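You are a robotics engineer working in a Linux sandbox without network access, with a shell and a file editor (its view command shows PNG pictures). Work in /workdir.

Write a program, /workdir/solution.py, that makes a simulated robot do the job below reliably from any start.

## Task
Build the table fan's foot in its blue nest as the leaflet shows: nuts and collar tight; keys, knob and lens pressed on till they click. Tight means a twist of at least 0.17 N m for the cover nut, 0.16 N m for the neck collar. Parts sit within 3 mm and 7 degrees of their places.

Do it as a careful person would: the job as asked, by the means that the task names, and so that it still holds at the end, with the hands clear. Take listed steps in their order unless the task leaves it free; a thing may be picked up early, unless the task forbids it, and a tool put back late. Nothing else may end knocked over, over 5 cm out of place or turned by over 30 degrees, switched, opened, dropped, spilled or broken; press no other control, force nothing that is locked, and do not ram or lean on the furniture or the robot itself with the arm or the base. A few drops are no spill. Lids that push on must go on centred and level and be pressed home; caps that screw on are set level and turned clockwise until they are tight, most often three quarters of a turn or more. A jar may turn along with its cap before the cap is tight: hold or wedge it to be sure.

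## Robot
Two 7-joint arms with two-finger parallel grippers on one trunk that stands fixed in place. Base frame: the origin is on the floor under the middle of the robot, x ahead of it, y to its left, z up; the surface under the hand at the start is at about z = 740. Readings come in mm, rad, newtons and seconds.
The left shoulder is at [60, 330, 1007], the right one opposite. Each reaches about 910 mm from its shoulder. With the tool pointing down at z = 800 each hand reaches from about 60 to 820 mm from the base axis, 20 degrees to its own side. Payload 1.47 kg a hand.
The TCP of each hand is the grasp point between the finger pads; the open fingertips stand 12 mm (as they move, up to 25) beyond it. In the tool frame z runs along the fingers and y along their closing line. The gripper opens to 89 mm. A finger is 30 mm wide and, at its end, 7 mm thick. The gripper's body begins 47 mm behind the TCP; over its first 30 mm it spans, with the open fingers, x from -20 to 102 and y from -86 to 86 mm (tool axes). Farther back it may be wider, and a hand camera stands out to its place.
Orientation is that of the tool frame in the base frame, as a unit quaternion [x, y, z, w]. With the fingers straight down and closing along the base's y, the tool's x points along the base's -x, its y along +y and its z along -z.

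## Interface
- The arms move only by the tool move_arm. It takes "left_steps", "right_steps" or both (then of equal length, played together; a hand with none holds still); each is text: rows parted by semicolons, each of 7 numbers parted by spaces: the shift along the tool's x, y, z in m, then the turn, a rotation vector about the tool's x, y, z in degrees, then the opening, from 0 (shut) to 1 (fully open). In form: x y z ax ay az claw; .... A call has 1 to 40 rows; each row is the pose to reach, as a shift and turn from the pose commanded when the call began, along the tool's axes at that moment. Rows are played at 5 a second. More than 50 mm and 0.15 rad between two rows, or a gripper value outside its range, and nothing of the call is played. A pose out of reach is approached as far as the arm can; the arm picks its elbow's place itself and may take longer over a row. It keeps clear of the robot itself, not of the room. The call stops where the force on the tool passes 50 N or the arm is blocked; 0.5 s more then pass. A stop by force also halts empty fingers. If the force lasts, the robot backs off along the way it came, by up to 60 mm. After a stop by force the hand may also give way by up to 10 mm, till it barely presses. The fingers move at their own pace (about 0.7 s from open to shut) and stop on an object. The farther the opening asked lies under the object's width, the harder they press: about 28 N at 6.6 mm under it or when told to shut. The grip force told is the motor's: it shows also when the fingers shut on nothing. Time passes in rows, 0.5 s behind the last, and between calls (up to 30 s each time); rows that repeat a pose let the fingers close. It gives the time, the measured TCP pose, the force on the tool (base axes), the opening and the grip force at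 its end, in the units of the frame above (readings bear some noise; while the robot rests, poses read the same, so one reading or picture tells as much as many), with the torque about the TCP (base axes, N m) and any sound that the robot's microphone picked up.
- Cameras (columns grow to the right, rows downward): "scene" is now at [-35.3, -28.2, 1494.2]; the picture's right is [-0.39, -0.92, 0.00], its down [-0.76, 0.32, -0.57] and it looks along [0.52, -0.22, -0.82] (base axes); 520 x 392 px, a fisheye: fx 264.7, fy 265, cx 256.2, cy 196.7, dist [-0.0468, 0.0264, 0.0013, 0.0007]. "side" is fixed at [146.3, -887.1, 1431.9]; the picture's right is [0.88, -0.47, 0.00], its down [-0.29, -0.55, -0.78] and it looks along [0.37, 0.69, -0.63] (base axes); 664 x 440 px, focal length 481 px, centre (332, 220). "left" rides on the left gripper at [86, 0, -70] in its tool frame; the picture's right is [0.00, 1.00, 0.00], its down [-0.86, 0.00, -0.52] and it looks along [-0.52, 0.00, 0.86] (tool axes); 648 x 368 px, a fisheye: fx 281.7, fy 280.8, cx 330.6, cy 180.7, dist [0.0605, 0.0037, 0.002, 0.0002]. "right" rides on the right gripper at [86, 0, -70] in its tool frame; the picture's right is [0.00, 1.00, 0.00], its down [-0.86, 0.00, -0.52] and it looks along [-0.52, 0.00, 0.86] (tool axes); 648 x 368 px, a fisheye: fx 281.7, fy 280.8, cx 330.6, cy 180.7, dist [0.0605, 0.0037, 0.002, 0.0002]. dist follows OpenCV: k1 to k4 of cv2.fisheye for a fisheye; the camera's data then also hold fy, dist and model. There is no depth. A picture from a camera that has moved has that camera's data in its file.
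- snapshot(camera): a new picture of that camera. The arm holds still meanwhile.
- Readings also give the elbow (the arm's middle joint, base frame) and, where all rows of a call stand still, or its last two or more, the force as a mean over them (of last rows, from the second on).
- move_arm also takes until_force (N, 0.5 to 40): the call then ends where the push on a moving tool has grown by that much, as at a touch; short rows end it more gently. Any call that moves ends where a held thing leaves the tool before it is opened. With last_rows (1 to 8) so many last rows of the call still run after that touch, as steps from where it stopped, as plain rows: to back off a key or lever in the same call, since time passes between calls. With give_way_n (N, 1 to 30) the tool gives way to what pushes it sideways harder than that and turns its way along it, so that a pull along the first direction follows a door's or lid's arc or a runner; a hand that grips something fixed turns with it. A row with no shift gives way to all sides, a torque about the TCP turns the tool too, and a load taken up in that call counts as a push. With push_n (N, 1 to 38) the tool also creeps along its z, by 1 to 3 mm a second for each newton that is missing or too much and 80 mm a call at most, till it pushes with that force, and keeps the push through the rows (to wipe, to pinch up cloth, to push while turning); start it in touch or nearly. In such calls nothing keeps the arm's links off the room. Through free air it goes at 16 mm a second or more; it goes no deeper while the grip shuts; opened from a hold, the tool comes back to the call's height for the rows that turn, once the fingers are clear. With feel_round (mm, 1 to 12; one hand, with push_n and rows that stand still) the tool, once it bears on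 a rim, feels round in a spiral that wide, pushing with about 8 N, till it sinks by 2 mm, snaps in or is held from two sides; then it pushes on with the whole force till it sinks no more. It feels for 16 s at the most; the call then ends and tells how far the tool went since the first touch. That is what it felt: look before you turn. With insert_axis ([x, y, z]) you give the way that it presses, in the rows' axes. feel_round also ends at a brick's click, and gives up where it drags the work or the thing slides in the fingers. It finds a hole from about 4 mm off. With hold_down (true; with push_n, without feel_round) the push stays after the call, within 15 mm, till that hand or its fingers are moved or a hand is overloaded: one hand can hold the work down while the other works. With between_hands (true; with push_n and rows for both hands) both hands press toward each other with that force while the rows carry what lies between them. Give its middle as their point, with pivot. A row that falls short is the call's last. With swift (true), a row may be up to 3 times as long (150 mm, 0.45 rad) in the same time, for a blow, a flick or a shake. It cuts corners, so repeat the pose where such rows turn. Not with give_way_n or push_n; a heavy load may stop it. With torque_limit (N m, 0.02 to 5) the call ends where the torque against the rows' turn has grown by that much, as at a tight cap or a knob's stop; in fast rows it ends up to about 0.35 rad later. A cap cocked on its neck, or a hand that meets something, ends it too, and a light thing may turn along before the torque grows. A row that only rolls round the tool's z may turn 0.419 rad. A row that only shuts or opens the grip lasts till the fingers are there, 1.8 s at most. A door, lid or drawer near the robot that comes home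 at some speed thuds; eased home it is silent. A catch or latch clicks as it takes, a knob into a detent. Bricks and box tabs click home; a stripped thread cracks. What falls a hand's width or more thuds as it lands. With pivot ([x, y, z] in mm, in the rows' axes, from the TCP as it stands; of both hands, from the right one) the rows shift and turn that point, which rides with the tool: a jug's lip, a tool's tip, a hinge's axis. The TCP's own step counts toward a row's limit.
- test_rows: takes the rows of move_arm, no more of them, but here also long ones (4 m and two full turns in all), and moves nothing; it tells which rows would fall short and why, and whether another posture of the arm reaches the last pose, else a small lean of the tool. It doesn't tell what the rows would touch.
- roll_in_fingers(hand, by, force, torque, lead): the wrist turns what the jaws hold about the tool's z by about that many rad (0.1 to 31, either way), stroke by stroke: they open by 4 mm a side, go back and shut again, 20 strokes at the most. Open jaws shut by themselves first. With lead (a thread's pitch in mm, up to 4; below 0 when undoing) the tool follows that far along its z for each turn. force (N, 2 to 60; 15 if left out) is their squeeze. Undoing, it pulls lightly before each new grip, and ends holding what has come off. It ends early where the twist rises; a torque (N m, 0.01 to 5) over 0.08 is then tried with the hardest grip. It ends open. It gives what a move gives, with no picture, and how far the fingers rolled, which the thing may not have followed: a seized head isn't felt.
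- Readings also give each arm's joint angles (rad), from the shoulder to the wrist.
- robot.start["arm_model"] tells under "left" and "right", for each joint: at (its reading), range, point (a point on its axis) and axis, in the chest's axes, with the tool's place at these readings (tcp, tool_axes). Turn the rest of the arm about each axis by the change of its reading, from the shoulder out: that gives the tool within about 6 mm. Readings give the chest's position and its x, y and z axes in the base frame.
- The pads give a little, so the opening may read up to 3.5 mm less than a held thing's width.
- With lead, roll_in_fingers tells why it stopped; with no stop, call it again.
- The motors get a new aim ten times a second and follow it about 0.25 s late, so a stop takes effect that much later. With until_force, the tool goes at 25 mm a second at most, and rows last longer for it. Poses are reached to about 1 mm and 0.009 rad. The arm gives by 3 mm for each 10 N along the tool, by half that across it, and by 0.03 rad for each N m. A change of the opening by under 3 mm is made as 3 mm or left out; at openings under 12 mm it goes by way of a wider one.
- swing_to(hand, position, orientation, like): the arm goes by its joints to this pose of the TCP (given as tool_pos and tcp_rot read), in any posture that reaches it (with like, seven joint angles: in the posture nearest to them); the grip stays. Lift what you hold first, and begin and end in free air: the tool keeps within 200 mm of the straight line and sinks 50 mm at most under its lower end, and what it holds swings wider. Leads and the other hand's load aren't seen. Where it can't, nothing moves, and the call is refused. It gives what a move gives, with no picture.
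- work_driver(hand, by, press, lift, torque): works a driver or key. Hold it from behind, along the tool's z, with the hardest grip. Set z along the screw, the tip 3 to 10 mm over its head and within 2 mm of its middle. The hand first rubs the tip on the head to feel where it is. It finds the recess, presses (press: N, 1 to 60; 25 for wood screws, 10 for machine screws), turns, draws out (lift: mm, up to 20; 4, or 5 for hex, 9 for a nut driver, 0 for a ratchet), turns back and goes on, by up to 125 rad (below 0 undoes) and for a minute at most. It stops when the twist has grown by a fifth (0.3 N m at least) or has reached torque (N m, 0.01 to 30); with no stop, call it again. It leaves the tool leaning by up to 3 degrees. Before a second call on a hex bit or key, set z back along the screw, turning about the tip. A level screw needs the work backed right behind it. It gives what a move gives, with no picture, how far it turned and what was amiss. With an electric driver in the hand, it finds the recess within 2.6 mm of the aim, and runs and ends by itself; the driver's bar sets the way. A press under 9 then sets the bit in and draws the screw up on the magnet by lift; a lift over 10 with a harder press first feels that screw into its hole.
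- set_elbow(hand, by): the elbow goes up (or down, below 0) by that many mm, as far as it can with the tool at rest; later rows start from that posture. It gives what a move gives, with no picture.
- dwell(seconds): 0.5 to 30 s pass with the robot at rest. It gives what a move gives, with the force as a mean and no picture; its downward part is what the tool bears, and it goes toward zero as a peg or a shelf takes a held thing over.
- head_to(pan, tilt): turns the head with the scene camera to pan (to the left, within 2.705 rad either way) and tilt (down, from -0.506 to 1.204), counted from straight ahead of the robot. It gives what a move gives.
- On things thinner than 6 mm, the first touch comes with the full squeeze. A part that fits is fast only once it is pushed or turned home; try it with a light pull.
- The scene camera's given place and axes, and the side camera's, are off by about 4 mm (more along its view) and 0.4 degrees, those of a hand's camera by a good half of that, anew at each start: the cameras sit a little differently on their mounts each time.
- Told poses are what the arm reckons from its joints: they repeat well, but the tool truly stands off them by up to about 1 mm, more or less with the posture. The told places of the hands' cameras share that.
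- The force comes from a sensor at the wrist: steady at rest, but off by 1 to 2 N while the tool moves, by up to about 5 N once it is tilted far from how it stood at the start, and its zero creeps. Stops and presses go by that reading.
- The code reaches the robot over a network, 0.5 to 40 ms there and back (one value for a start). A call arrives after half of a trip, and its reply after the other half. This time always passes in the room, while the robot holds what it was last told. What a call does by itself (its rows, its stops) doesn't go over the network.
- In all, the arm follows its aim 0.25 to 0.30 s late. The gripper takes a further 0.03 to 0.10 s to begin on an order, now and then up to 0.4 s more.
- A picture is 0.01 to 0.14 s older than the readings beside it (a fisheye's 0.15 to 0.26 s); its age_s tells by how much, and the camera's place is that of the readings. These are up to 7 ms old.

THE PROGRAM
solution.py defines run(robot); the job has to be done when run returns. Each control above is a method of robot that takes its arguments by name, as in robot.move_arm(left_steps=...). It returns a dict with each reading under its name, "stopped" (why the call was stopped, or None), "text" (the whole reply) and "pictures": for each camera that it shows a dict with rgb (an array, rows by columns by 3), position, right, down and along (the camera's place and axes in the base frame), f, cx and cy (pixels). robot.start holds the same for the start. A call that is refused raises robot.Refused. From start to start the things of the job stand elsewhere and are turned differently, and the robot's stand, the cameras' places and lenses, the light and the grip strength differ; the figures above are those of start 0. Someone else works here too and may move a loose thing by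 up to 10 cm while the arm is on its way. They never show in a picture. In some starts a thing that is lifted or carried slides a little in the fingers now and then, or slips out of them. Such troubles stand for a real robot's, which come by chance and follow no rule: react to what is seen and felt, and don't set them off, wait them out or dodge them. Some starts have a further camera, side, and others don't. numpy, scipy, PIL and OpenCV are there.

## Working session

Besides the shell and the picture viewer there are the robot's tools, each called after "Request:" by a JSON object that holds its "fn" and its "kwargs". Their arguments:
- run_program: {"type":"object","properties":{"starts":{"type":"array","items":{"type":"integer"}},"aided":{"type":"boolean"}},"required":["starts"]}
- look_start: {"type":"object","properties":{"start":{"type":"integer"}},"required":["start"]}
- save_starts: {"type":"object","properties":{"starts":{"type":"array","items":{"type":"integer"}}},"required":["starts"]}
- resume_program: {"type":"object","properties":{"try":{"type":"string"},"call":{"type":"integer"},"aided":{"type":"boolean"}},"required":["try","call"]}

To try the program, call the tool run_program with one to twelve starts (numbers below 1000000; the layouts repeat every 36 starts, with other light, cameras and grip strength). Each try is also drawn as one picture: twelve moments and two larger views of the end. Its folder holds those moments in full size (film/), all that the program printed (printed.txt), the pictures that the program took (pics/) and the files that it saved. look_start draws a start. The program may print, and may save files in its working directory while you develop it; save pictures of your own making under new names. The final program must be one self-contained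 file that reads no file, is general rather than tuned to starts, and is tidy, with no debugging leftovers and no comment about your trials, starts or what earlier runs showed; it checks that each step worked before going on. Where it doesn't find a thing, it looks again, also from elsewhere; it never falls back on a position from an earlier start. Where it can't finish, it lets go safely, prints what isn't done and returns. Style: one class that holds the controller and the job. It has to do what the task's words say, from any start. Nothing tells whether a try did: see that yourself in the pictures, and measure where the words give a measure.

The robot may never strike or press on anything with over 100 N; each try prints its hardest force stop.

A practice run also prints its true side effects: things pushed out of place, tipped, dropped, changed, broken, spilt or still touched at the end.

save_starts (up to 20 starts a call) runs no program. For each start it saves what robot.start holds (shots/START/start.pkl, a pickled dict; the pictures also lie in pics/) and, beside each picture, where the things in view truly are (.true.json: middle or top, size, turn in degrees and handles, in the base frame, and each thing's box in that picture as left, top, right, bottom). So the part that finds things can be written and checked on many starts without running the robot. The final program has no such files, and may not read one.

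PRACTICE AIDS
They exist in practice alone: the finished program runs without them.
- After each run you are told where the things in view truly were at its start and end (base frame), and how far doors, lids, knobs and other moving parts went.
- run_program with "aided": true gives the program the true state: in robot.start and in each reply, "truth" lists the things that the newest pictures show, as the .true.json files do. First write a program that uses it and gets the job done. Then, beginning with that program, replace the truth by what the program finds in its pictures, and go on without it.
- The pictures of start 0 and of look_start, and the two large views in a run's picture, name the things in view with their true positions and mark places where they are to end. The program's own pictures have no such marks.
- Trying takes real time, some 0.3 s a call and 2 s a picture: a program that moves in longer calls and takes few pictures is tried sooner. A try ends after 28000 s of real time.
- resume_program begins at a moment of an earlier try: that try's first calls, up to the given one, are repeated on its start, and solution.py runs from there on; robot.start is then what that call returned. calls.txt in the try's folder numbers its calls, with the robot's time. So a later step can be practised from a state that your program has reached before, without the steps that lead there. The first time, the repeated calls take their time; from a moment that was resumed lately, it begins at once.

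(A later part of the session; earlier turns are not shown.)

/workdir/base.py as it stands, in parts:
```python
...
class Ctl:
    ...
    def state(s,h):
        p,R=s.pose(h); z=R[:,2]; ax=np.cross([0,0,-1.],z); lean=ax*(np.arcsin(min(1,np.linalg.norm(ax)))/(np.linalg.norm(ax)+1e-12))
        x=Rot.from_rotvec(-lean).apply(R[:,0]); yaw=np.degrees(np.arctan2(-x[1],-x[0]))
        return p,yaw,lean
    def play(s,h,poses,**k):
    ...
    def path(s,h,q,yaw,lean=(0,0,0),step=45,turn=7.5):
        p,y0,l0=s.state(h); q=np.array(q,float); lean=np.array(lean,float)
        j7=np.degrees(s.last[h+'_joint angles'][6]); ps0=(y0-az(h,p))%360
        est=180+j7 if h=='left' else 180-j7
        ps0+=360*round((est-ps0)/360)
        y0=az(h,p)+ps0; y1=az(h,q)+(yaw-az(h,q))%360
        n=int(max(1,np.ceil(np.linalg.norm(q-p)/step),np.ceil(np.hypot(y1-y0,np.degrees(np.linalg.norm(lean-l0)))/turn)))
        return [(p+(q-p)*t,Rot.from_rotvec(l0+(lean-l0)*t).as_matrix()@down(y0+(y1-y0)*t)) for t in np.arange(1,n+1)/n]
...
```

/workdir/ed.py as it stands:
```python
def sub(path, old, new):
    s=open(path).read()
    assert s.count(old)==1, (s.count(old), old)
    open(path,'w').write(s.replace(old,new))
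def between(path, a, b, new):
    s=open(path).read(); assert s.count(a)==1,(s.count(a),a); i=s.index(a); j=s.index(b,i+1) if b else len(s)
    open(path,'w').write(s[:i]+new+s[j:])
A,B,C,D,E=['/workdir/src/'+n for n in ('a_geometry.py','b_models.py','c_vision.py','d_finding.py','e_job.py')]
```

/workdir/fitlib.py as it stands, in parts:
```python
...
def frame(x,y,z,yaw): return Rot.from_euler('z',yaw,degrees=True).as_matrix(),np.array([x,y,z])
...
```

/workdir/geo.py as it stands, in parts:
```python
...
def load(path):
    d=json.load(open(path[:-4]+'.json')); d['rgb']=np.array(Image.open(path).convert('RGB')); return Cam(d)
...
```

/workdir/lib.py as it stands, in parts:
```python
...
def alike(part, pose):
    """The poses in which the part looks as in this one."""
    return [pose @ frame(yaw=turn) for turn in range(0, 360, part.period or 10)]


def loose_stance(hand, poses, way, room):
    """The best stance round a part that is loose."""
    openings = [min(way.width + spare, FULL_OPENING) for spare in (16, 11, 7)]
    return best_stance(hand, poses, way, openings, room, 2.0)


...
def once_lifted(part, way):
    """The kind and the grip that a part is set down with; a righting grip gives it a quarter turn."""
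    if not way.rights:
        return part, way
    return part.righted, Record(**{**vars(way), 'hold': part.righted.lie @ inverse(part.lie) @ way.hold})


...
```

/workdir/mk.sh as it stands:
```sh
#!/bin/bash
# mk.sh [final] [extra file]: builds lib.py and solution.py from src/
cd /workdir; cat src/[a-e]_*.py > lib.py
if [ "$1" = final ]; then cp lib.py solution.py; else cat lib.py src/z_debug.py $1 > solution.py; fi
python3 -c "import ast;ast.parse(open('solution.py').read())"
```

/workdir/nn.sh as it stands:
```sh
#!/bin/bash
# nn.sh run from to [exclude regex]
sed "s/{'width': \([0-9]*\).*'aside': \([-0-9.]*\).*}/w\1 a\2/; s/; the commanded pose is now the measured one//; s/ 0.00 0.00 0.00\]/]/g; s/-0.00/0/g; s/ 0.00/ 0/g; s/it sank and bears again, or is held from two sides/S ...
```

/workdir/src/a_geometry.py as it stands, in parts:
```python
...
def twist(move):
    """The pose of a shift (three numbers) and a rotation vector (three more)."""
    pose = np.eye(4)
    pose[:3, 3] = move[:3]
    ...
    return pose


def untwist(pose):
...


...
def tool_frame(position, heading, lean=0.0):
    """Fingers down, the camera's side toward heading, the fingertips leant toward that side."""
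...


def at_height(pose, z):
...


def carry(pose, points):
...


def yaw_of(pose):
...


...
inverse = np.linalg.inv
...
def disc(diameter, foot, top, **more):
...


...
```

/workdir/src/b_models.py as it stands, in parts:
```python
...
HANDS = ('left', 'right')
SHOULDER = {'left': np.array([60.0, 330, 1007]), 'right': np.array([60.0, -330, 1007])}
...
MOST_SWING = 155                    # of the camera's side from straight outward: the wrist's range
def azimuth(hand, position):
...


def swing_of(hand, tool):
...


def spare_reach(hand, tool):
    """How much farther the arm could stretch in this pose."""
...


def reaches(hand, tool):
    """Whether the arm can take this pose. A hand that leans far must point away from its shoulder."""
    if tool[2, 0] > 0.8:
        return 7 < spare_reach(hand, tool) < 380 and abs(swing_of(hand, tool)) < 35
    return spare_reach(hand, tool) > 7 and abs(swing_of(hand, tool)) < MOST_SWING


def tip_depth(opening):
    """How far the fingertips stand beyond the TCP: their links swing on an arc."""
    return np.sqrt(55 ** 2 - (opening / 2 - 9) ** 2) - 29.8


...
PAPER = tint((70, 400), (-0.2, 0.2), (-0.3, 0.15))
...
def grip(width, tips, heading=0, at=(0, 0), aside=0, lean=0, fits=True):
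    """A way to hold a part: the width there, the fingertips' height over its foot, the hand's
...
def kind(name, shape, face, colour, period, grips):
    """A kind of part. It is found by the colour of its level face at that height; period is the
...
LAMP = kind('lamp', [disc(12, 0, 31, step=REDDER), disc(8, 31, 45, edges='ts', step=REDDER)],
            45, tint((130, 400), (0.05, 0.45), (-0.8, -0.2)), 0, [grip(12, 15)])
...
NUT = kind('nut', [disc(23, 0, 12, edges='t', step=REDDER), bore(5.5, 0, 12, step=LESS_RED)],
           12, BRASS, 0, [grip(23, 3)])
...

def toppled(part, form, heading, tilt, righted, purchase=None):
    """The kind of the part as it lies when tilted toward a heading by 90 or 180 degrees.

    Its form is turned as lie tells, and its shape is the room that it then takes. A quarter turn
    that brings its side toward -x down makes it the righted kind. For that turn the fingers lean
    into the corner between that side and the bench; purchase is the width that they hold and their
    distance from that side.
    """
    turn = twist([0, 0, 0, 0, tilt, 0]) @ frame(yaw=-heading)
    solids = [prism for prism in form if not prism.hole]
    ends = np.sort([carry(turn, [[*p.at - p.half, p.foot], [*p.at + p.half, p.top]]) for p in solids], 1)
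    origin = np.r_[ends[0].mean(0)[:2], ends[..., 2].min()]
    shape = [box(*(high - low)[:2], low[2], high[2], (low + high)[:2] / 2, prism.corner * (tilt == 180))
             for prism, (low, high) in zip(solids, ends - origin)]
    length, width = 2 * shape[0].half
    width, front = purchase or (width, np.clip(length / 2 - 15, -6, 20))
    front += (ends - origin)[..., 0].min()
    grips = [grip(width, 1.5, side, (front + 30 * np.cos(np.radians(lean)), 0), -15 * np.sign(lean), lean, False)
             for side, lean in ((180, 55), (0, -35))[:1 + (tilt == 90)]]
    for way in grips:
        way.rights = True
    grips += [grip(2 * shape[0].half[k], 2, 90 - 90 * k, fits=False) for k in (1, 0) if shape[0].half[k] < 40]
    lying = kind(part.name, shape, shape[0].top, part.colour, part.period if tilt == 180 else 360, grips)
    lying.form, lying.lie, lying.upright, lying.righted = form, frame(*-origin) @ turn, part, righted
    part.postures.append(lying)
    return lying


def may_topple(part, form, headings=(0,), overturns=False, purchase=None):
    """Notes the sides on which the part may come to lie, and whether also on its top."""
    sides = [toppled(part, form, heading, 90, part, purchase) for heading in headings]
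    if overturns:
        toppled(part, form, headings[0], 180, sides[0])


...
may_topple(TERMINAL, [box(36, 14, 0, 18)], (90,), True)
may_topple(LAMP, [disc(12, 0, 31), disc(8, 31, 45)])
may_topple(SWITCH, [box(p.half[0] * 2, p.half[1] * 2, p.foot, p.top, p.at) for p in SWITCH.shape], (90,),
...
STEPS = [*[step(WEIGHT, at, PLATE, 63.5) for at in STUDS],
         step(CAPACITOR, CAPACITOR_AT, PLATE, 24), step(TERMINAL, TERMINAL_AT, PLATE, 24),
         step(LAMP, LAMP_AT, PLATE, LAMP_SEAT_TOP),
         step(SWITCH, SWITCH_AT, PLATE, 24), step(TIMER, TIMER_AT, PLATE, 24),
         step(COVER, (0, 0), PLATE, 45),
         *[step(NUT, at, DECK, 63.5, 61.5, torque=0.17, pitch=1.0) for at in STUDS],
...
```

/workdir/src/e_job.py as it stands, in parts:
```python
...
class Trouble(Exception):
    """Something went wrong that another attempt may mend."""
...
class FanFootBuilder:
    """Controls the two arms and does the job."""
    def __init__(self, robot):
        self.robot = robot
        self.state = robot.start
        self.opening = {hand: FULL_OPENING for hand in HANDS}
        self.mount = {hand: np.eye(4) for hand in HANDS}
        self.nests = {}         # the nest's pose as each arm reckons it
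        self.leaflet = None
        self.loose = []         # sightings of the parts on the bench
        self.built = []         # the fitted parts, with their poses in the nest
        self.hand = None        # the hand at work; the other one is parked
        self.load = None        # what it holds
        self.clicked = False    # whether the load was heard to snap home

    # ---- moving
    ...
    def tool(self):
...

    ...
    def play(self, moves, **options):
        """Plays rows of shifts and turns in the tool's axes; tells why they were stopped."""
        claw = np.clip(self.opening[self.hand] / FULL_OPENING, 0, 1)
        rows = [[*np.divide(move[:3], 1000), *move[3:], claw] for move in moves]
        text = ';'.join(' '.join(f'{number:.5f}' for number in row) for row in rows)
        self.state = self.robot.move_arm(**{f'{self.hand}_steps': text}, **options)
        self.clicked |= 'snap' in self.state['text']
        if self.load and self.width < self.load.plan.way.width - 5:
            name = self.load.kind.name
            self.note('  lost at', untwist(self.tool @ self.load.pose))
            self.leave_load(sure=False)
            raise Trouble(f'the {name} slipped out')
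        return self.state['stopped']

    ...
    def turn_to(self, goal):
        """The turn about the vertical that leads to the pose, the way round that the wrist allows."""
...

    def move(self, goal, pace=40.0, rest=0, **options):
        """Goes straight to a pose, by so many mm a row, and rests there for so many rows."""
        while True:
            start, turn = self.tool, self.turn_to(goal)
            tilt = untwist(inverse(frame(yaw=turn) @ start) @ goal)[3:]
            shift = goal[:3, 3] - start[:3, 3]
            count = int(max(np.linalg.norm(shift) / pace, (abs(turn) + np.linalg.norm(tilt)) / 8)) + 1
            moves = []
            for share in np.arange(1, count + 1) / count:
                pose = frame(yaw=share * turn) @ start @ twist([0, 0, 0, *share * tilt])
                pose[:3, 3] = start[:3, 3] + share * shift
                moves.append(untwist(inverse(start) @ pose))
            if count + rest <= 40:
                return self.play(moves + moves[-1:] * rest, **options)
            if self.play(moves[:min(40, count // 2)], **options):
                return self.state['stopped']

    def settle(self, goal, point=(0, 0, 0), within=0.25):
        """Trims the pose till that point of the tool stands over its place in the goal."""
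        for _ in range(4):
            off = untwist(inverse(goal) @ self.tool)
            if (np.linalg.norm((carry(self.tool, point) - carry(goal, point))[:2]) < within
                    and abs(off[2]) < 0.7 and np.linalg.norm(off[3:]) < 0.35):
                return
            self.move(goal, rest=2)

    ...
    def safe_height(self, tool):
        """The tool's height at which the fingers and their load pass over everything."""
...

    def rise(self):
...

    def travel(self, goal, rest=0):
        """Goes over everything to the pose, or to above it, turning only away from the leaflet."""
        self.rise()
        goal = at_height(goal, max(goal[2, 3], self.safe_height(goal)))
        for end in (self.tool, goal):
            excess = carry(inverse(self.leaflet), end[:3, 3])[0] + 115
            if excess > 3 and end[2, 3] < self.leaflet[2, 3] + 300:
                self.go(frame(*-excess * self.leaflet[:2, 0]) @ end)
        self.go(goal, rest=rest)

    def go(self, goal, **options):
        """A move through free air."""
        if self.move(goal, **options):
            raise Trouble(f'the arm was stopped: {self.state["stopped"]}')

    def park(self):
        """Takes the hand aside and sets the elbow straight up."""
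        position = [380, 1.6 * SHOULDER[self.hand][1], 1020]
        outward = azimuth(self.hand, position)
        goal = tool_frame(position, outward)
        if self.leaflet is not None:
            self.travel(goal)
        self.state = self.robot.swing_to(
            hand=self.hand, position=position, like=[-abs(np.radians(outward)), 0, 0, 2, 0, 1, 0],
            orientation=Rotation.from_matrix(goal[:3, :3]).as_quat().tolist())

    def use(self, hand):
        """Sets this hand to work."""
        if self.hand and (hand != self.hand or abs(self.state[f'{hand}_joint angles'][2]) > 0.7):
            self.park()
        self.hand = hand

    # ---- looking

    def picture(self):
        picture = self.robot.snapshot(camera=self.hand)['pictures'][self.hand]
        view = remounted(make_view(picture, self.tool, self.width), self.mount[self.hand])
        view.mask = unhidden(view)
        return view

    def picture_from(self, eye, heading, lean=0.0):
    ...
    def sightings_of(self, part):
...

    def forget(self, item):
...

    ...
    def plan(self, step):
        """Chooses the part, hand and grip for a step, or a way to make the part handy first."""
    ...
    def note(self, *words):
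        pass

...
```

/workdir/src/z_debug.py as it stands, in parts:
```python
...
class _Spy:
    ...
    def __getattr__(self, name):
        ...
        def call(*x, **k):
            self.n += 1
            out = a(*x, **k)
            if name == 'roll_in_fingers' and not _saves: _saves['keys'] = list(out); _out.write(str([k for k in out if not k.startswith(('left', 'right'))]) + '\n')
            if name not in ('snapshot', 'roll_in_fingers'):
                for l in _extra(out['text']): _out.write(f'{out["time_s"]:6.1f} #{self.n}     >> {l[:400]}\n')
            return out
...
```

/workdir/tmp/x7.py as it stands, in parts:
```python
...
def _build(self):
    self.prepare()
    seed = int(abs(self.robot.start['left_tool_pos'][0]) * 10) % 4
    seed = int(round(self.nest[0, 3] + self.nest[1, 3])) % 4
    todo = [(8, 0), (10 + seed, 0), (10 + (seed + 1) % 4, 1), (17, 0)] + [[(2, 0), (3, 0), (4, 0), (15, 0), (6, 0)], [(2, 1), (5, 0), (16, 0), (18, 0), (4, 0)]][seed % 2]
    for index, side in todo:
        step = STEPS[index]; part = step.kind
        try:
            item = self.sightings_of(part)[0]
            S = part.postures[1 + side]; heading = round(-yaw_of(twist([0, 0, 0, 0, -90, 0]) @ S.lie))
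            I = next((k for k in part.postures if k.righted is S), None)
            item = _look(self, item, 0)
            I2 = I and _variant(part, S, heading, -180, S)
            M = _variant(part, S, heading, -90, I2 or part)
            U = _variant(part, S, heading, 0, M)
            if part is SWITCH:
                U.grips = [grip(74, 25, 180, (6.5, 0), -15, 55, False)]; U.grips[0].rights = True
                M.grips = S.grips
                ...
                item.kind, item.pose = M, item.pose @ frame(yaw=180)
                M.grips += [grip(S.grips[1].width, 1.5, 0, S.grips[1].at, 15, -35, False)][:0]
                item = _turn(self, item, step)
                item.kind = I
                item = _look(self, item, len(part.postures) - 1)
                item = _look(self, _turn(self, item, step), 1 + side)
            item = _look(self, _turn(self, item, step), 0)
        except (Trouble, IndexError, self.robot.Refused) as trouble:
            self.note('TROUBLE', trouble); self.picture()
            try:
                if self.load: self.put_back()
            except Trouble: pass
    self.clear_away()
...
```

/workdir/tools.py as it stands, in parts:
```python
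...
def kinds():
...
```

```bash
cd /workdir && sed -n '70,77p' runs/019_start22/calls.txt | cut -c1-330; grep -v TROUBLE runs/019_start22/notes.txt | tail -3 | cut -c1-250; python3 -c "
import pickle,numpy as np
s=pickle.load(open('shots/0/start.pkl','rb'))
for h in ('left','right'):
    m=s['arm_model'][h]; print([np.degrees(j['range']).round().tolist() for j in m['joints']] if 'joints' in m else m.keys())"; for s in 7 12 19; do echo == $s; ./nn.sh 019_start$s 100 99999 'astride\|gripped\|>>' 200 | sed 's/#[0-9]* *//; s/ 0 0 / /; s/set down \[[-0-9.]* [-0-9.]* \([0-9.]*\) .*/z\1/; s/TURN \(.*\) \(True\|False\) .*/T \1/; s/LOOK [a-z ]*/L/' | cut -c8- | tr '\n' '|'; echo; done
```

```text
70 126.3 s move_arm
71 131.4 s move_arm
72 131.4 s snapshot
73 132.1 s move_arm
74 135.4 s move_arm
75 137.3 s move_arm
76 137.3 s snapshot
77 137.4 s snapshot
  73.8 #46 calibrated [584.7 -0.62 740.0 -0.00 -0.00 -90.1] 0.70 [2.65 0.57 2.95 -0.15 0.06 0.23]
 118.2 #69   LOOK nut 0 [-0.36 -0.34 0.00 0.00 0.00 0.00] 0.77
 118.2 #69 TURN nut left 23.00 55 True [687.0 277.1 740.0 0.00 0.00 0.00] 4.93 246.88 78.12 106.54 6.57
dict_keys(['at', 'range', 'point', 'axis', 'slides', 'tcp', 'tool_axes'])
dict_keys(['at', 'range', 'point', 'axis', 'slides', 'tcp', 'tool_axes'])
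== 7
L0 [-0.05 -0.15 0] 0.77|T nut right 23.00 55|z743.7|L1 [1.26 -3.29 0 -0.66] 0.43|T nut left 23.00 55|z747.6|L2 [0.62 -0.47 0 165.9] 0.65|T nut left 23.00 55|L0 [-0.46 0.58 -1.40 0.10] 0.68|T yellow key right 18.70 0|z739.2|T yellow key left 23.70 55|z746.7|L1 [1.92 -0.24 0 -0.20] 0.75|T yellow key right 23.70 55|z745.9|L3 [1.03 0.32 0 -0.71] 0.66|T yellow key left 23.70 55|z745.5|L1 [-1.67 0.41 0 -0.32] 0.78|T yellow key left 23.70 -35|z745.0|L0 [0.19 0.14 0 -179.4] 0.76|L0 [-0.33 0.54 0 -0.84] 0.71|T blue key left 18.70 0|z740.6|T blue key right 18.70 55|z743.0|L2 [0.56 -0.71 0 -0.21] 0.62|T blue key right 18.70 -35|TROUBLE the blue key is not between the fingers|L0 [-0.85 -0.09 -1.40] 0.78|T tube left 25.00 55|z742.8|L1 [0.25 6.56 0 0.56] 0.51|T tube left 25.00 -35|z741.6|L0 [0.79 -0.31 0 -1.47] 0.78|L0 [-0.52 0.04 0 -1.08] 0.66|T capacitor left 20.00 0|z740.8|T capacitor right 38.00 55|z746.1|L1 [1.15 -0.73 0 0.60] 0.67|T capacitor right 26.00 0|L0 [-0.88 0.89 -1.40 0.13] 0.68|T terminal block right 36.00 26|z738.9|T terminal block right 36.00 55|z746.3|L1 [1.52 -0.35 0 -1.54] 0.58|T terminal block left 36.00 55|z746.3|L2 [-4.13 -0.74 0 179.4] 0.71|T terminal block right 36.00 55|z762.0|L1 [-18.10 1.88 1.40 22.09] 0.25|TROUBLE no plan|L0 [0.20 -0.37 0] 0.62|T lamp left 12.00 55|z746.5|L1 [12.97 0.33 0 -0.73] 0.14|T lamp left 12.00 0|z741.7|T lamp left 12.00 -35|L0 [-1.10 -1.11 -1.40] 0.62|T lens left 15.00 55|z743.7|L1 [0.65 9.28 0 89.1] 0.34|T lens left 15.00 14|z740.4|T lens right 15.00 55|z745.5|L2 [3.94 0.61 0 -119.6] 0.32|T lens left 15.00 55|z743.4|L1 [-0.34 13.79 0 -79.7] 0.25|T lens left 15.00 55|z746.5|L0 [0.19 -0.91 0 114.4] 0.34|L0 [0.41 -0.51 0 -0.36] 0.64|T timer left 40.00 0|z740.2|T timer left 40.00 55|z741.5|L1 [0.99 0.89 0 -0.25] 0.75|T timer left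 40.00 -35|z740.7|L0 [0.65 -0.07 0 0.28] 0.59|
== 12
L0 [-0.07 0.23 0] 0.75|T nut left 23.00 0|z740.5|T nut left 23.00 55|z744.0|L1 [1.17 -0.44 0 0.72] 0.47|T nut left 23.00 55|z746.8|L2 [-0.26 0.31 0 158.5] 0.62|T nut left 23.00 55|z743.9|L1 [0.25 -1.66 0 -0.84] 0.47|T nut left 23.00 55|z746.2|L0 [-0.53 -0.49 0 160.7] 0.76|L0 [-0.63 0.39 0 0.46] 0.68|T yellow key right 18.70 0|z739.7|T yellow key right 23.70 55|z745.7|L1 [0.27 -0.57 0 -0.46] 0.73|T yellow key left 23.70 55|z745.8|L3 [-0.47 1.41 -0.50 -1.75] 0.59|T yellow key left 23.70 55|z745.4|L1 [-0.93 0.28 0 1.36] 0.73|T yellow key right 23.70 -35|z745.2|L0 [-0.27 0.38 0 0.66] 0.75|L0 [-0.39 0.25 -0.50 -0.31] 0.73|T blue key left 18.70 55|z744.6|L2 [0.94 -0.70 -0.50 -1.36] 0.73|T blue key left 18.70 -35|z746.0|L0 [-0.94 -0.70 -0.50 -179.8] 0.73|L0 [-0.06 0.24 -0.50] 0.82|T tube left 25.00 55|z743.6|L1 [0.55 -0.06 0 0.37] 0.43|T tube left 25.00 0|z740.3|T tube left 25.00 -35|z739.2|L0 [0.86 1.12 0 -10.18] 0.85|L0 [0.15 0.02 0 -0.10] 0.79|T capacitor left 20.00 0|z739.9|T capacitor right 38.00 55|z745.3|L1 [0.09 -0.49 0 0.17] 0.72|T capacitor right 38.00 -35|z741.2|L0 [0.12 0.28 0 179.1] 0.59|L0 [0.21 0.01 0 0.85] 0.58|T terminal block left 36.00 0|z740.5|T terminal block right 36.00 55|z747.1|L1 [2.40 -0.57 0 -0.34] 0.62|T terminal block left 36.00 55|z744.9|L2 [-2.57 0.34 0 -179.9] 0.64|T terminal block right 36.00 55|z756.7|L1 [-20.35 -2.18 0.50 17.87] 0.25|T terminal block left 36.00 14|z739.4|T terminal block right 36.00 55|z767.6|TROUBLE lost terminal block|L0 [-0.25 0.24 0] 0.58|T lamp right 12.00 55|z746.0|L1 [13.21 3.03 0 1.49] 0.10|T lamp right 12.00 -35|z752.2|L0 [0.47 0.61 0 -1.94] 0.66|L0 [0.06 0.29 0] 0.43|T lens right 15.00 55|z745.9|L1 [14.62 -0.52 0 -77.0] 0.22|T lens right 15.00 0|z738.5|T lens left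 15.00 55|z746.2|L2 [-0.53 3.44 0 136.8] 0.36|T lens right 15.00 55|z746.0|L1 [0.46 -0.75 0.50 -11.83] 0.35|T lens left 15.00 0|z738.6|T lens left 15.00 -35|z746.6|L0 [-1.43 6.57 0 42.5] 0.29|L0 [-0.13 -0.06 0 1.05] 0.57|T timer left 40.00 0|z739.3|T timer right 40.00 55|z740.5|L1 [1.26 0.11 0 0.22] 0.77|T timer right 26.00 0|TROUBLE the fingers met something on the way to the timer|
== 19
L0 [0.44 0.79 1.40] 0.77|T nut left 23.00 14|z740.0|T nut left 23.00 55|z741.9|L1 [-0.04 -0.36 1.40 3.79] 0.42|T nut left 23.00 55|z746.9|L2 [1.65 -0.99 0 156.0] 0.70|T nut right 23.00 55|z750.8|L1 [0.09 -3.10 -1.40 -1.59] 0.54|T nut left 23.00 14|z739.1|T nut left 23.00 -35|z745.8|L0 [-0.42 -0.70 0 45.6] 0.76|L0 [0.34 -0.52 0 -1.79] 0.69|T red key left 18.70 0|z738.7|T red key left 23.70 55|z745.3|L1 [1.70 -0.82 0 -1.01] 0.66|T red key left 23.70 55|z745.7|L3 [-0.02 -0.73 0 -179.5] 0.55|T red key right 23.70 55|z743.8|L1 [-0.57 -2.86 -1.40 -0.21] 0.74|T red key left 23.70 -35|z744.4|L0 [-0.57 1.07 0 0.34] 0.67|L0 [-1.16 1.93 0 -3.11] 0.76|T white key right 18.70 55|z743.1|L2 [0.20 -0.74 -1.40 -0.19] 0.68|T white key right 18.70 -35|z745.4|L0 [0.20 -2.05 -1.40 -179.9] 0.74|L0 [0.83 0.77 1.40] 0.72|T tube left 25.00 55|z743.2|L1 [-1.82 0.82 1.40 0.14] 0.46|T tube left 25.00 -35|z739.3|L0 [-0.80 0.01 1.40 85.3] 0.69|L0 [0.08 1.16 1.40 2.30] 0.49|T capacitor right 20.00 0|z741.1|T capacitor left 38.00 55|z745.2|L1 [0.58 -0.13 0 -0.85] 0.67|T capacitor left 38.00 -35|z742.2|L0 [-0.02 -0.44 0 -179.4] 0.70|L0 [-0.54 -0.24 0 0.37] 0.54|T terminal block right 36.00 0|z740.8|T terminal block right 36.00 55|z758.5|L1 [-12.56 -1.65 0 -16.84] 0.16|T terminal block left 36.00 55|z746.1|L2 [-1.17 -0.93 0 179.5] 0.34|T terminal block right 36.00 55|z743.9|L1 [-0.71 -2.49 -1.40 1.81] 0.21|T terminal block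 left 36.00 -35|z748.1|L0 [0.77 -1.26 0 -177.6] 0.25|L0 [0.07 -0.73 0] 0.63|T lamp left 12.00 55|z745.8|L1 [13.52 4.51 0 5.00] 0.12|T lamp left 12.00 -35|z754.5|L0 [0.44 0.29 0 -31.7] 0.57|L0 [0.52 0.50 1.40] 0.59|T lens right 15.00 55|z747.8|L1 [2.08 6.72 0 -1.41] 0.58|T lens right 15.00 55|z744.8|L2 [0.68 0.87 0 140.7] 0.36|T lens right 15.00 55|z747.1|L1 [-3.83 -9.37 0 7.85] 0.51|T lens right 11.00 0|L0 [-0.31 -0.08 0 0.25] 0.64|T timer left 40.00 0|z738.5|T timer right 40.00 55|z741.5|L1 [1.02 0.29 0 0.13] 0.66|T timer right 40.00 -35|z742.6|L0 [-0.52 -1.82 0 0.32] 0.60|
```

```bash
cd /workdir && cat > tmp/e4.py <<'E'
import sys; sys.path.insert(0,'/workdir')
from ed import *
between(B,"def reaches(hand, tool):","def tip_depth",'''def is_steep(tool):
    """Whether the hand leans as it does at either end of a quarter turn."""
    return not -0.3 < tool[2, 0] < 0.8


def reaches(hand, tool):
    """Whether the arm can take this pose. It leans steeply only in its own plane, well ahead of it."""
    spare, swing = spare_reach(hand, tool), abs(swing_of(hand, tool))
    if is_steep(tool):
        return 7 < spare < 380 and swing < 11 and abs(azimuth(hand, tool[:3, 3])) < 38
    return spare > 7 and swing < MOST_SWING


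''')
sub(B,"grips = [grip(width, 1.5, side,","grips = [grip(width, 2.5, side,")
sub(B,"def toppled(part, form, heading, tilt, righted, purchase=None):","def toppled(part, form, heading, tilt, righted, purchase=None, colour=None):")
sub(B,"shape[0].top, part.colour, part.period if tilt == 180 else 360, grips)","shape[0].top, part.colour if colour is None else colour,\n                 part.period if tilt == 180 else 360, grips)")
sub(B,"overturns=False, purchase=None):","overturns=False, **more):")
sub(B,"90, part, purchase) for","90, part, **more) for")
sub(B,"may_topple(LAMP, [disc(12, 0, 31), disc(8, 31, 45)])","may_topple(LAMP, [disc(12, 0, 31), disc(8, 31, 45)], colour=PAPER)")
sub(E,"""            raise Trouble(f'the {name} slipped out')
        return self.state['stopped']""","""            raise Trouble(f'the {name} slipped out')
        return 'out of reach' if 'out of reach' in self.state['text'] else self.state['stopped']""")
between(E,"    def move(self","    def settle",'''    def move(self, goal, pace=40.0, rest=0, **options):
        """Goes straight to a pose, by so many mm a row, and rests there for so many rows. Tells why
        it was stopped, if it was."""
        for _ in range(8):
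            start, turn = self.tool, self.turn_to(goal)
            tilt = untwist(inverse(frame(yaw=turn) @ start) @ goal)[3:]
            shift = goal[:3, 3] - start[:3, 3]
            count = int(max(np.linalg.norm(shift) / pace, (abs(turn) + np.linalg.norm(tilt)) / 8)) + 1
            moves = []
            for share in np.arange(1, count + 1) / count:
                pose = frame(yaw=share * turn) @ start @ twist([0, 0, 0, *share * tilt])
                pose[:3, 3] = start[:3, 3] + share * shift
                moves.append(untwist(inverse(start) @ pose))
            last = count + rest <= 40
            stopped = self.play(moves + moves[-1:] * rest if last else moves[:min(40, count // 2)], **options)
            if last or stopped:
                return stopped
        return 'no headway'

''')
between(E,"    def travel(self","    def park",'''    def travel(self, goal, rest=0):
        """Goes over everything to the pose, or to above it. The hand turns only where it is away
        from the leaflet and does not lean steeply."""
        self.rise()
        goal = at_height(goal, max(goal[2, 3], self.safe_height(goal)))
        for end in (self.tool, goal):
            via = end
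            if is_steep(end):
                outward = end[:2, 3] - SHOULDER[self.hand][:2]
                near = end[:2, 3] - outward * max(1 - 600 / np.hypot(*outward), 0)
                via = tool_frame([*near, self.ceiling + 70], yaw_of(end))
            excess = carry(inverse(self.leaflet), via[:3, 3])[0] + 115
            if excess > 3 and via[2, 3] < self.leaflet[2, 3] + 300:
                via = frame(*-excess * self.leaflet[:2, 0]) @ via
            if via is not end:
                self.go(via)
        self.go(goal, rest=rest)

    def go(self, goal, **options):
        """A move through free air."""
        stopped = self.move(goal, **options)
        if stopped:
            self.cramped = True
            raise Trouble(f'the arm was stopped: {stopped}')

''')
between(E,"    def park","    # ---- looking",'''    def park(self):
        """Takes the hand aside and sets the elbow straight up."""
        position = [380, 1.6 * SHOULDER[self.hand][1], 1020]
        outward = azimuth(self.hand, position)
        goal = tool_frame(position, outward)
        if self.cramped:
            self.move(at_height(self.tool, position[2]))
        elif self.leaflet is not None:
            self.travel(goal)
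        self.cramped = False
        self.state = self.robot.swing_to(
            hand=self.hand, position=position, like=[-abs(np.radians(outward)), 0, 0, 2, 0, 1, 0],
            orientation=Rotation.from_matrix(goal[:3, :3]).as_quat().tolist())

    def use(self, hand):
        """Sets this hand to work, with its arm in a plain posture."""
        joints = self.state[f'{hand}_joint angles']
        if hand != self.hand or self.cramped or abs(joints[2]) > 0.7 or abs(joints[4]) > 2:
            self.park()
        self.hand = hand

''')
sub(E,"""        self.load = None        # what it holds
""","""        self.load = None        # what it holds
        self.cramped = False    # whether its arm was stopped on a free way
""")
sub('/workdir/src/z_debug.py',"            out = a(*x, **k)\n","            out = a(*x, **k)\n            if out['time_s'] > 4200 or self.n > 3500: raise SystemExit('too long')\n")
sub('/workdir/tmp/x7.py',"""            item = self.sightings_of(part)[0]
""","""            item = self.sightings_of(part)[0]; keep = list(self.loose)
""")
sub('/workdir/tmp/x7.py',"""self.note('TROUBLE', trouble); self.picture()
""","""self.note('TROUBLE', trouble); self.picture(); self.loose = self.loose or keep
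""")
E
python3 tmp/e4.py; ./mk.sh tmp/x7.py; cat > tmp/t11.py <<'E'
# offline: topple each part where it stands (at its own step) and plan the recovery
import sys,time; sys.path.insert(0,'/workdir')
from tools import *; from lib import *
K=kinds(); rng=np.random.default_rng(1)
for s in map(int,sys.argv[1:]):
    D=pickle.load(open(f'tmp/found{s}.pkl','rb'))
    b=FanFootBuilder(Record(start={})); b.nests={h:D['nest'] for h in HANDS}; b.leaflet=D['leaflet']; b.hand='left'
    b.loose=[Record(kind=K[n],pose=p,sure=True) for n,p in D['parts']]; out=[]; worst=0
    for i,st in enumerate(STEPS):
        it=b.sightings_of(st.kind)[0]
        if i in (2,4,5,8,11,17):
            it.kind=st.kind.postures[-1 if i==8 else 1]; it.pose=it.pose@frame(yaw=rng.uniform(0,360)); o=st.kind.name[:4]+':'
            for k in range(6):
                t=time.time()
                try: item,p=b.plan(st)
                except Trouble as e: o+='FAIL'; break
                finally: worst=max(worst,time.time()-t)
                b.hand=p.hand
                if p.fits: break
                o+=f'{p.hand[0]}{p.way.lean},'; item.pose=p.place.pose; item.kind=once_lifted(item.kind,p.way)[0]
            out.append(o)
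        b.forget(it); b.built.append(Record(kind=st.kind,pose=st.seat))
        if i==8 and not b.sightings_of(NUT): b.loose.append(Record(kind=NUT,pose=frame(),sure=True))
    print(s,D['nest'][:2,3].round(),f't{worst:.0f}',' '.join(out),flush=True)
E
(timeout 560 python3 tmp/t11.py 1 2 3 4 5 6 7 > tmp/o1 2>&1 & timeout 560 python3 tmp/t11.py 8 9 10 11 12 14 35 > tmp/o2 2>&1; wait); cat tmp/o1 tmp/o2
```

```text
1 [585.   0.] t1 capa:l0,l55, lamp:l0,l-35, swit:FAIL nut:l55,l55, whit:l0,l-35, tube:r0,r-35,
2 [485.  -0.] t43 capa:l14,l-35, lamp:r0,l-35, swit:l0,l-35, nut:r0,r55,r55, whit:l-35, tube:l0,r-35,
3 [485. -50.] t22 capa:l0,l-35, lamp:l0,r55, swit:l0,l-35, nut:l0,l55,l55, whit:l0,l55, tube:r0,r-35,
4 [535.  49.] t13 capa:l0,l-35, lamp:l0,l-35, swit:l0,l55, nut:l0,l55,l55, whit:l0,l-35, tube:r0,r-35,
5 [535.  50.] t17 capa:l0,l-35, lamp:l0,l-35, swit:l0,l55, nut:l0,l55,l55, whit:l0,l-35, tube:r38,r-35,
6 [485. -50.] t16 capa:r0,r-35, lamp:r0,l55, swit:l0,l55, nut:l0,l55,l55, whit:r0,l-35, tube:l14,r-35,
7 [585. -99.] t6 capa:l0,l55, lamp:l0,l-35, swit:r0,l-35, nut:r0,r55,r55, whit:r14,l55, tube:r0,r-35,
8 [534.  99.] t7 capa:l55, lamp:l0,l-35, swit:l0,l-35, nut:l0,l55,l55, whit:l0,l-35, tube:r0,r-35,
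9 [535.  50.] t22 capa:l0,l-35, lamp:l0,l-35, swit:l0,l55, nut:l0,l55,l55, whit:l0,l-35, tube:l0,r55,
10 [535.  50.] t10 capa:l0,l-35, lamp:l0,l-35, swit:l0,l-35, nut:l0,r55,r55, whit:r0,l-35, tube:r0,r-35,
11 [ 535. -100.] t10 capa:l0,l-35, lamp:l0,l-35, swit:r0,l-35, nut:l0,l0,l0,l0,l0,l0, whit:l0,l55, tube:r0,r-35,
12 [536.  50.] t3 capa:l0,l-35, lamp:l0,l-35, swit:r26,l-35, nut:l55,l55, whit:l0,r55, tube:r0,r-35,
14 [585. 100.] t13 capa:l0,l-35, lamp:l26,l-35, swit:l0,l-35, nut:l0,l55,l55, whit:r55, tube:l26,r55,
35 [635.  -0.] t9 capa:r0,l55, lamp:FAIL swit:r26,r55, nut:l55,l55, whit:l0,l-35, tube:r0,r-35,
```

```bash
cd /workdir && python3 - <<'E'
import sys,time
from tools import *; from lib import *
np.set_printoptions(suppress=True,precision=0,linewidth=200)
for s in (11,35,1):
    D=pickle.load(open(f'tmp/found{s}.pkl','rb'))
    print(s,D['nest'][:2,3],D['leaflet'][:2,3],[(n[:4],p[:2,3].round().astype(int).tolist()) for n,p in D['parts']])
E
```

```text
11 [ 535. -100.] [799. -70.] [('nut', [584, 373]), ('weig', [529, 259]), ('blue', [384, -254]), ('swit', [417, 134]), ('whit', [710, 160]), ('cove', [685, -391]), ('nut', [404, -131]), ('coll', [455, -391]), ('tube', [696, -242]), ('trim', [524, -285]), ('red ', [568, 102]), ('yell', [639, -121]), ('time', [516, 165]), ('weig', [650, -45]), ('capa', [410, 318]), ('term', [728, -48]), ('knob', [387, -514]), ('lens', [375, -40]), ('lamp', [605, 165])]
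35 [635.  -0.] [908.  93.] [('nut', [645, 176]), ('weig', [772, 319]), ('whit', [496, 275]), ('weig', [788, 189]), ('yell', [580, 240]), ('tube', [585, -188]), ('swit', [809, -94]), ('trim', [567, -363]), ('red ', [732, -156]), ('nut', [830, 8]), ('blue', [526, 339]), ('cove', [762, -365]), ('coll', [529, -266]), ('capa', [503, -99]), ('knob', [501, -185]), ('lens', [583, 154]), ('time', [732, 447]), ('term', [653, 241]), ('lamp', [728, 106])]
1 [585.   0.] [855.  84.] [('weig', [798, 295]), ('nut', [812, 395]), ('swit', [551, 441]), ('whit', [533, 336]), ('red ', [571, 272]), ('blue', [445, -221]), ('cove', [740, -338]), ('weig', [444, 120]), ('tube', [515, -438]), ('capa', [675, 161]), ('trim', [505, -307]), ('term', [616, 174]), ('yell', [476, 23]), ('lens', [604, -172]), ('nut', [733, 31]), ('coll', [713, -35]), ('time', [785, 100]), ('knob', [702, -171]), ('lamp', [502, 225])]
```

```bash
cd /workdir && python3 - <<'E'
import sys,time
from tools import *; from lib import *
np.set_printoptions(suppress=True,precision=0,linewidth=200)
K=kinds(); D=pickle.load(open(f'tmp/found11.pkl','rb'))
b=FanFootBuilder(Record(start={})); b.nests={h:D['nest'] for h in HANDS}; b.leaflet=D['leaflet']; b.hand='left'
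names=[s.kind.name for s in STEPS[8:]]
b.loose=[Record(kind=K[n],pose=p,sure=True) for n,p in D['parts'] if n in names]; b.built=[Record(kind=s.kind,pose=s.seat) for s in STEPS[:8]]
it=b.loose[0]; it.kind=NUT.postures[-1]
for k in range(3):
    room=b.room(it)
    print(it.pose[:3,3],[(h,bool(loose_stance(h,alike(it.kind,it.pose),it.kind.grips[0],room))) for h in HANDS])
    item,p=b.plan(STEPS[8]); print(p.hand,p.way.lean,p.place.pose[:3,3]); it.pose=p.place.pose
S,w=once_lifted(it.kind,it.kind.grips[0])
for r in range(360,700,30):
    P=frame(60+r,330,740,180)
    print(r,[round(spare_reach('left',x)) for x in (P@w.hold, at_height(P,830)@w.hold, P@S.grips[0].hold,at_height(P,830)@S.grips[0].hold)])
E
```

```text
[584. 373. 740.] [('left', True), ('right', False)]
left 0 [595. 380. 740.]
[595. 380. 740.] [('left', True), ('right', False)]
left 0 [595. 380. 740.]
[595. 380. 740.] [('left', True), ('right', False)]
left 0 [595. 380. 740.]
360 [185, 175, 462, 528]
390 [155, 146, 445, 503]
420 [125, 116, 424, 476]
450 [95, 87, 402, 448]
480 [65, 57, 379, 419]
510 [35, 27, 354, 391]
540 [5, -2, 328, 362]
570 [-25, -32, 302, 332]
600 [-55, -62, 275, 303]
630 [-85, -91, 247, 274]
660 [-115, -121, 220, 244]
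690 [-145, -151, 192, 214]
```

```bash
cd /workdir && sed -i 's/7 < spare < 380/7 < spare < 440/' src/b_models.py && ./mk.sh tmp/x7.py && (timeout 560 python3 tmp/t11.py 11 1 2 3 > tmp/o1 2>&1 & timeout 560 python3 tmp/t11.py 35 14 9 7 > tmp/o2 2>&1; wait); cat tmp/o1 tmp/o2; python3 -m pyflakes solution.py 2>/dev/null | head
```

```text
11 [ 535. -100.] t2 capa:l0,l-35, lamp:l0,l-35, swit:l0,l-35, nut:l55,l55, whit:l0,l55, tube:r0,r55,
1 [585.   0.] t10 capa:l26,l-35, lamp:r0,l55, swit:l0,l55, nut:l55,l55, whit:l0,l-35, tube:r0,r55,
2 [485.  -0.] t6 capa:l14,l-35, lamp:l0,l-35, swit:l0,l-35, nut:r0,l55,l55, whit:l0,l55, tube:l0,r-35,
3 [485. -50.] t12 capa:r0,l-35, lamp:l0,l-35, swit:r0,l-35, nut:l0,l55,l55, whit:l0,l55, tube:r0,r-35,
35 [635.  -0.] t3 capa:r55, lamp:FAIL swit:FAIL nut:l55,l55, whit:l0,l-35, tube:r0,r55,
14 [585. 100.] t6 capa:l0,l-35, lamp:FAIL swit:l0,l-35, nut:l0,l55,l55, whit:r0,r55, tube:l38,r55,
9 [535.  50.] t13 capa:l55, lamp:l0,l55, swit:l0,l55, nut:l0,l55,l55, whit:l0,l-35, tube:r26,r-35,
7 [585. -99.] t3 capa:l0,r55, lamp:l0,l-35, swit:r0,l55, nut:r55,r55, whit:l14,l55, tube:r-35,
```

```bash
cd /workdir && python3 - <<'E'
from ed import *
sub(B,"""    grips += [grip(2 * shape[0].half[k], 2, 90 - 90 * k, fits=False) for k in (1, 0) if shape[0].half[k] < 40]
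""","""    grips += [grip(span, 2, side, fits=False)
              for side, span in zip((90, 0, 270, 180), np.tile(2 * shape[0].half, 2)) if span < 80]
""")
E
./mk.sh tmp/x7.py && timeout 560 python3 tmp/t11.py 35 14
```

```text
35 [635.  -0.] t5 capa:r55, lamp:FAIL swit:FAIL nut:l55,l55, whit:l0,l55, tube:r0,r55,
14 [585. 100.] t8 capa:l0,l-35, lamp:l26,l55, swit:l0,l-35, nut:l0,l55,l55, whit:r0,r55, tube:r26,r55,
```

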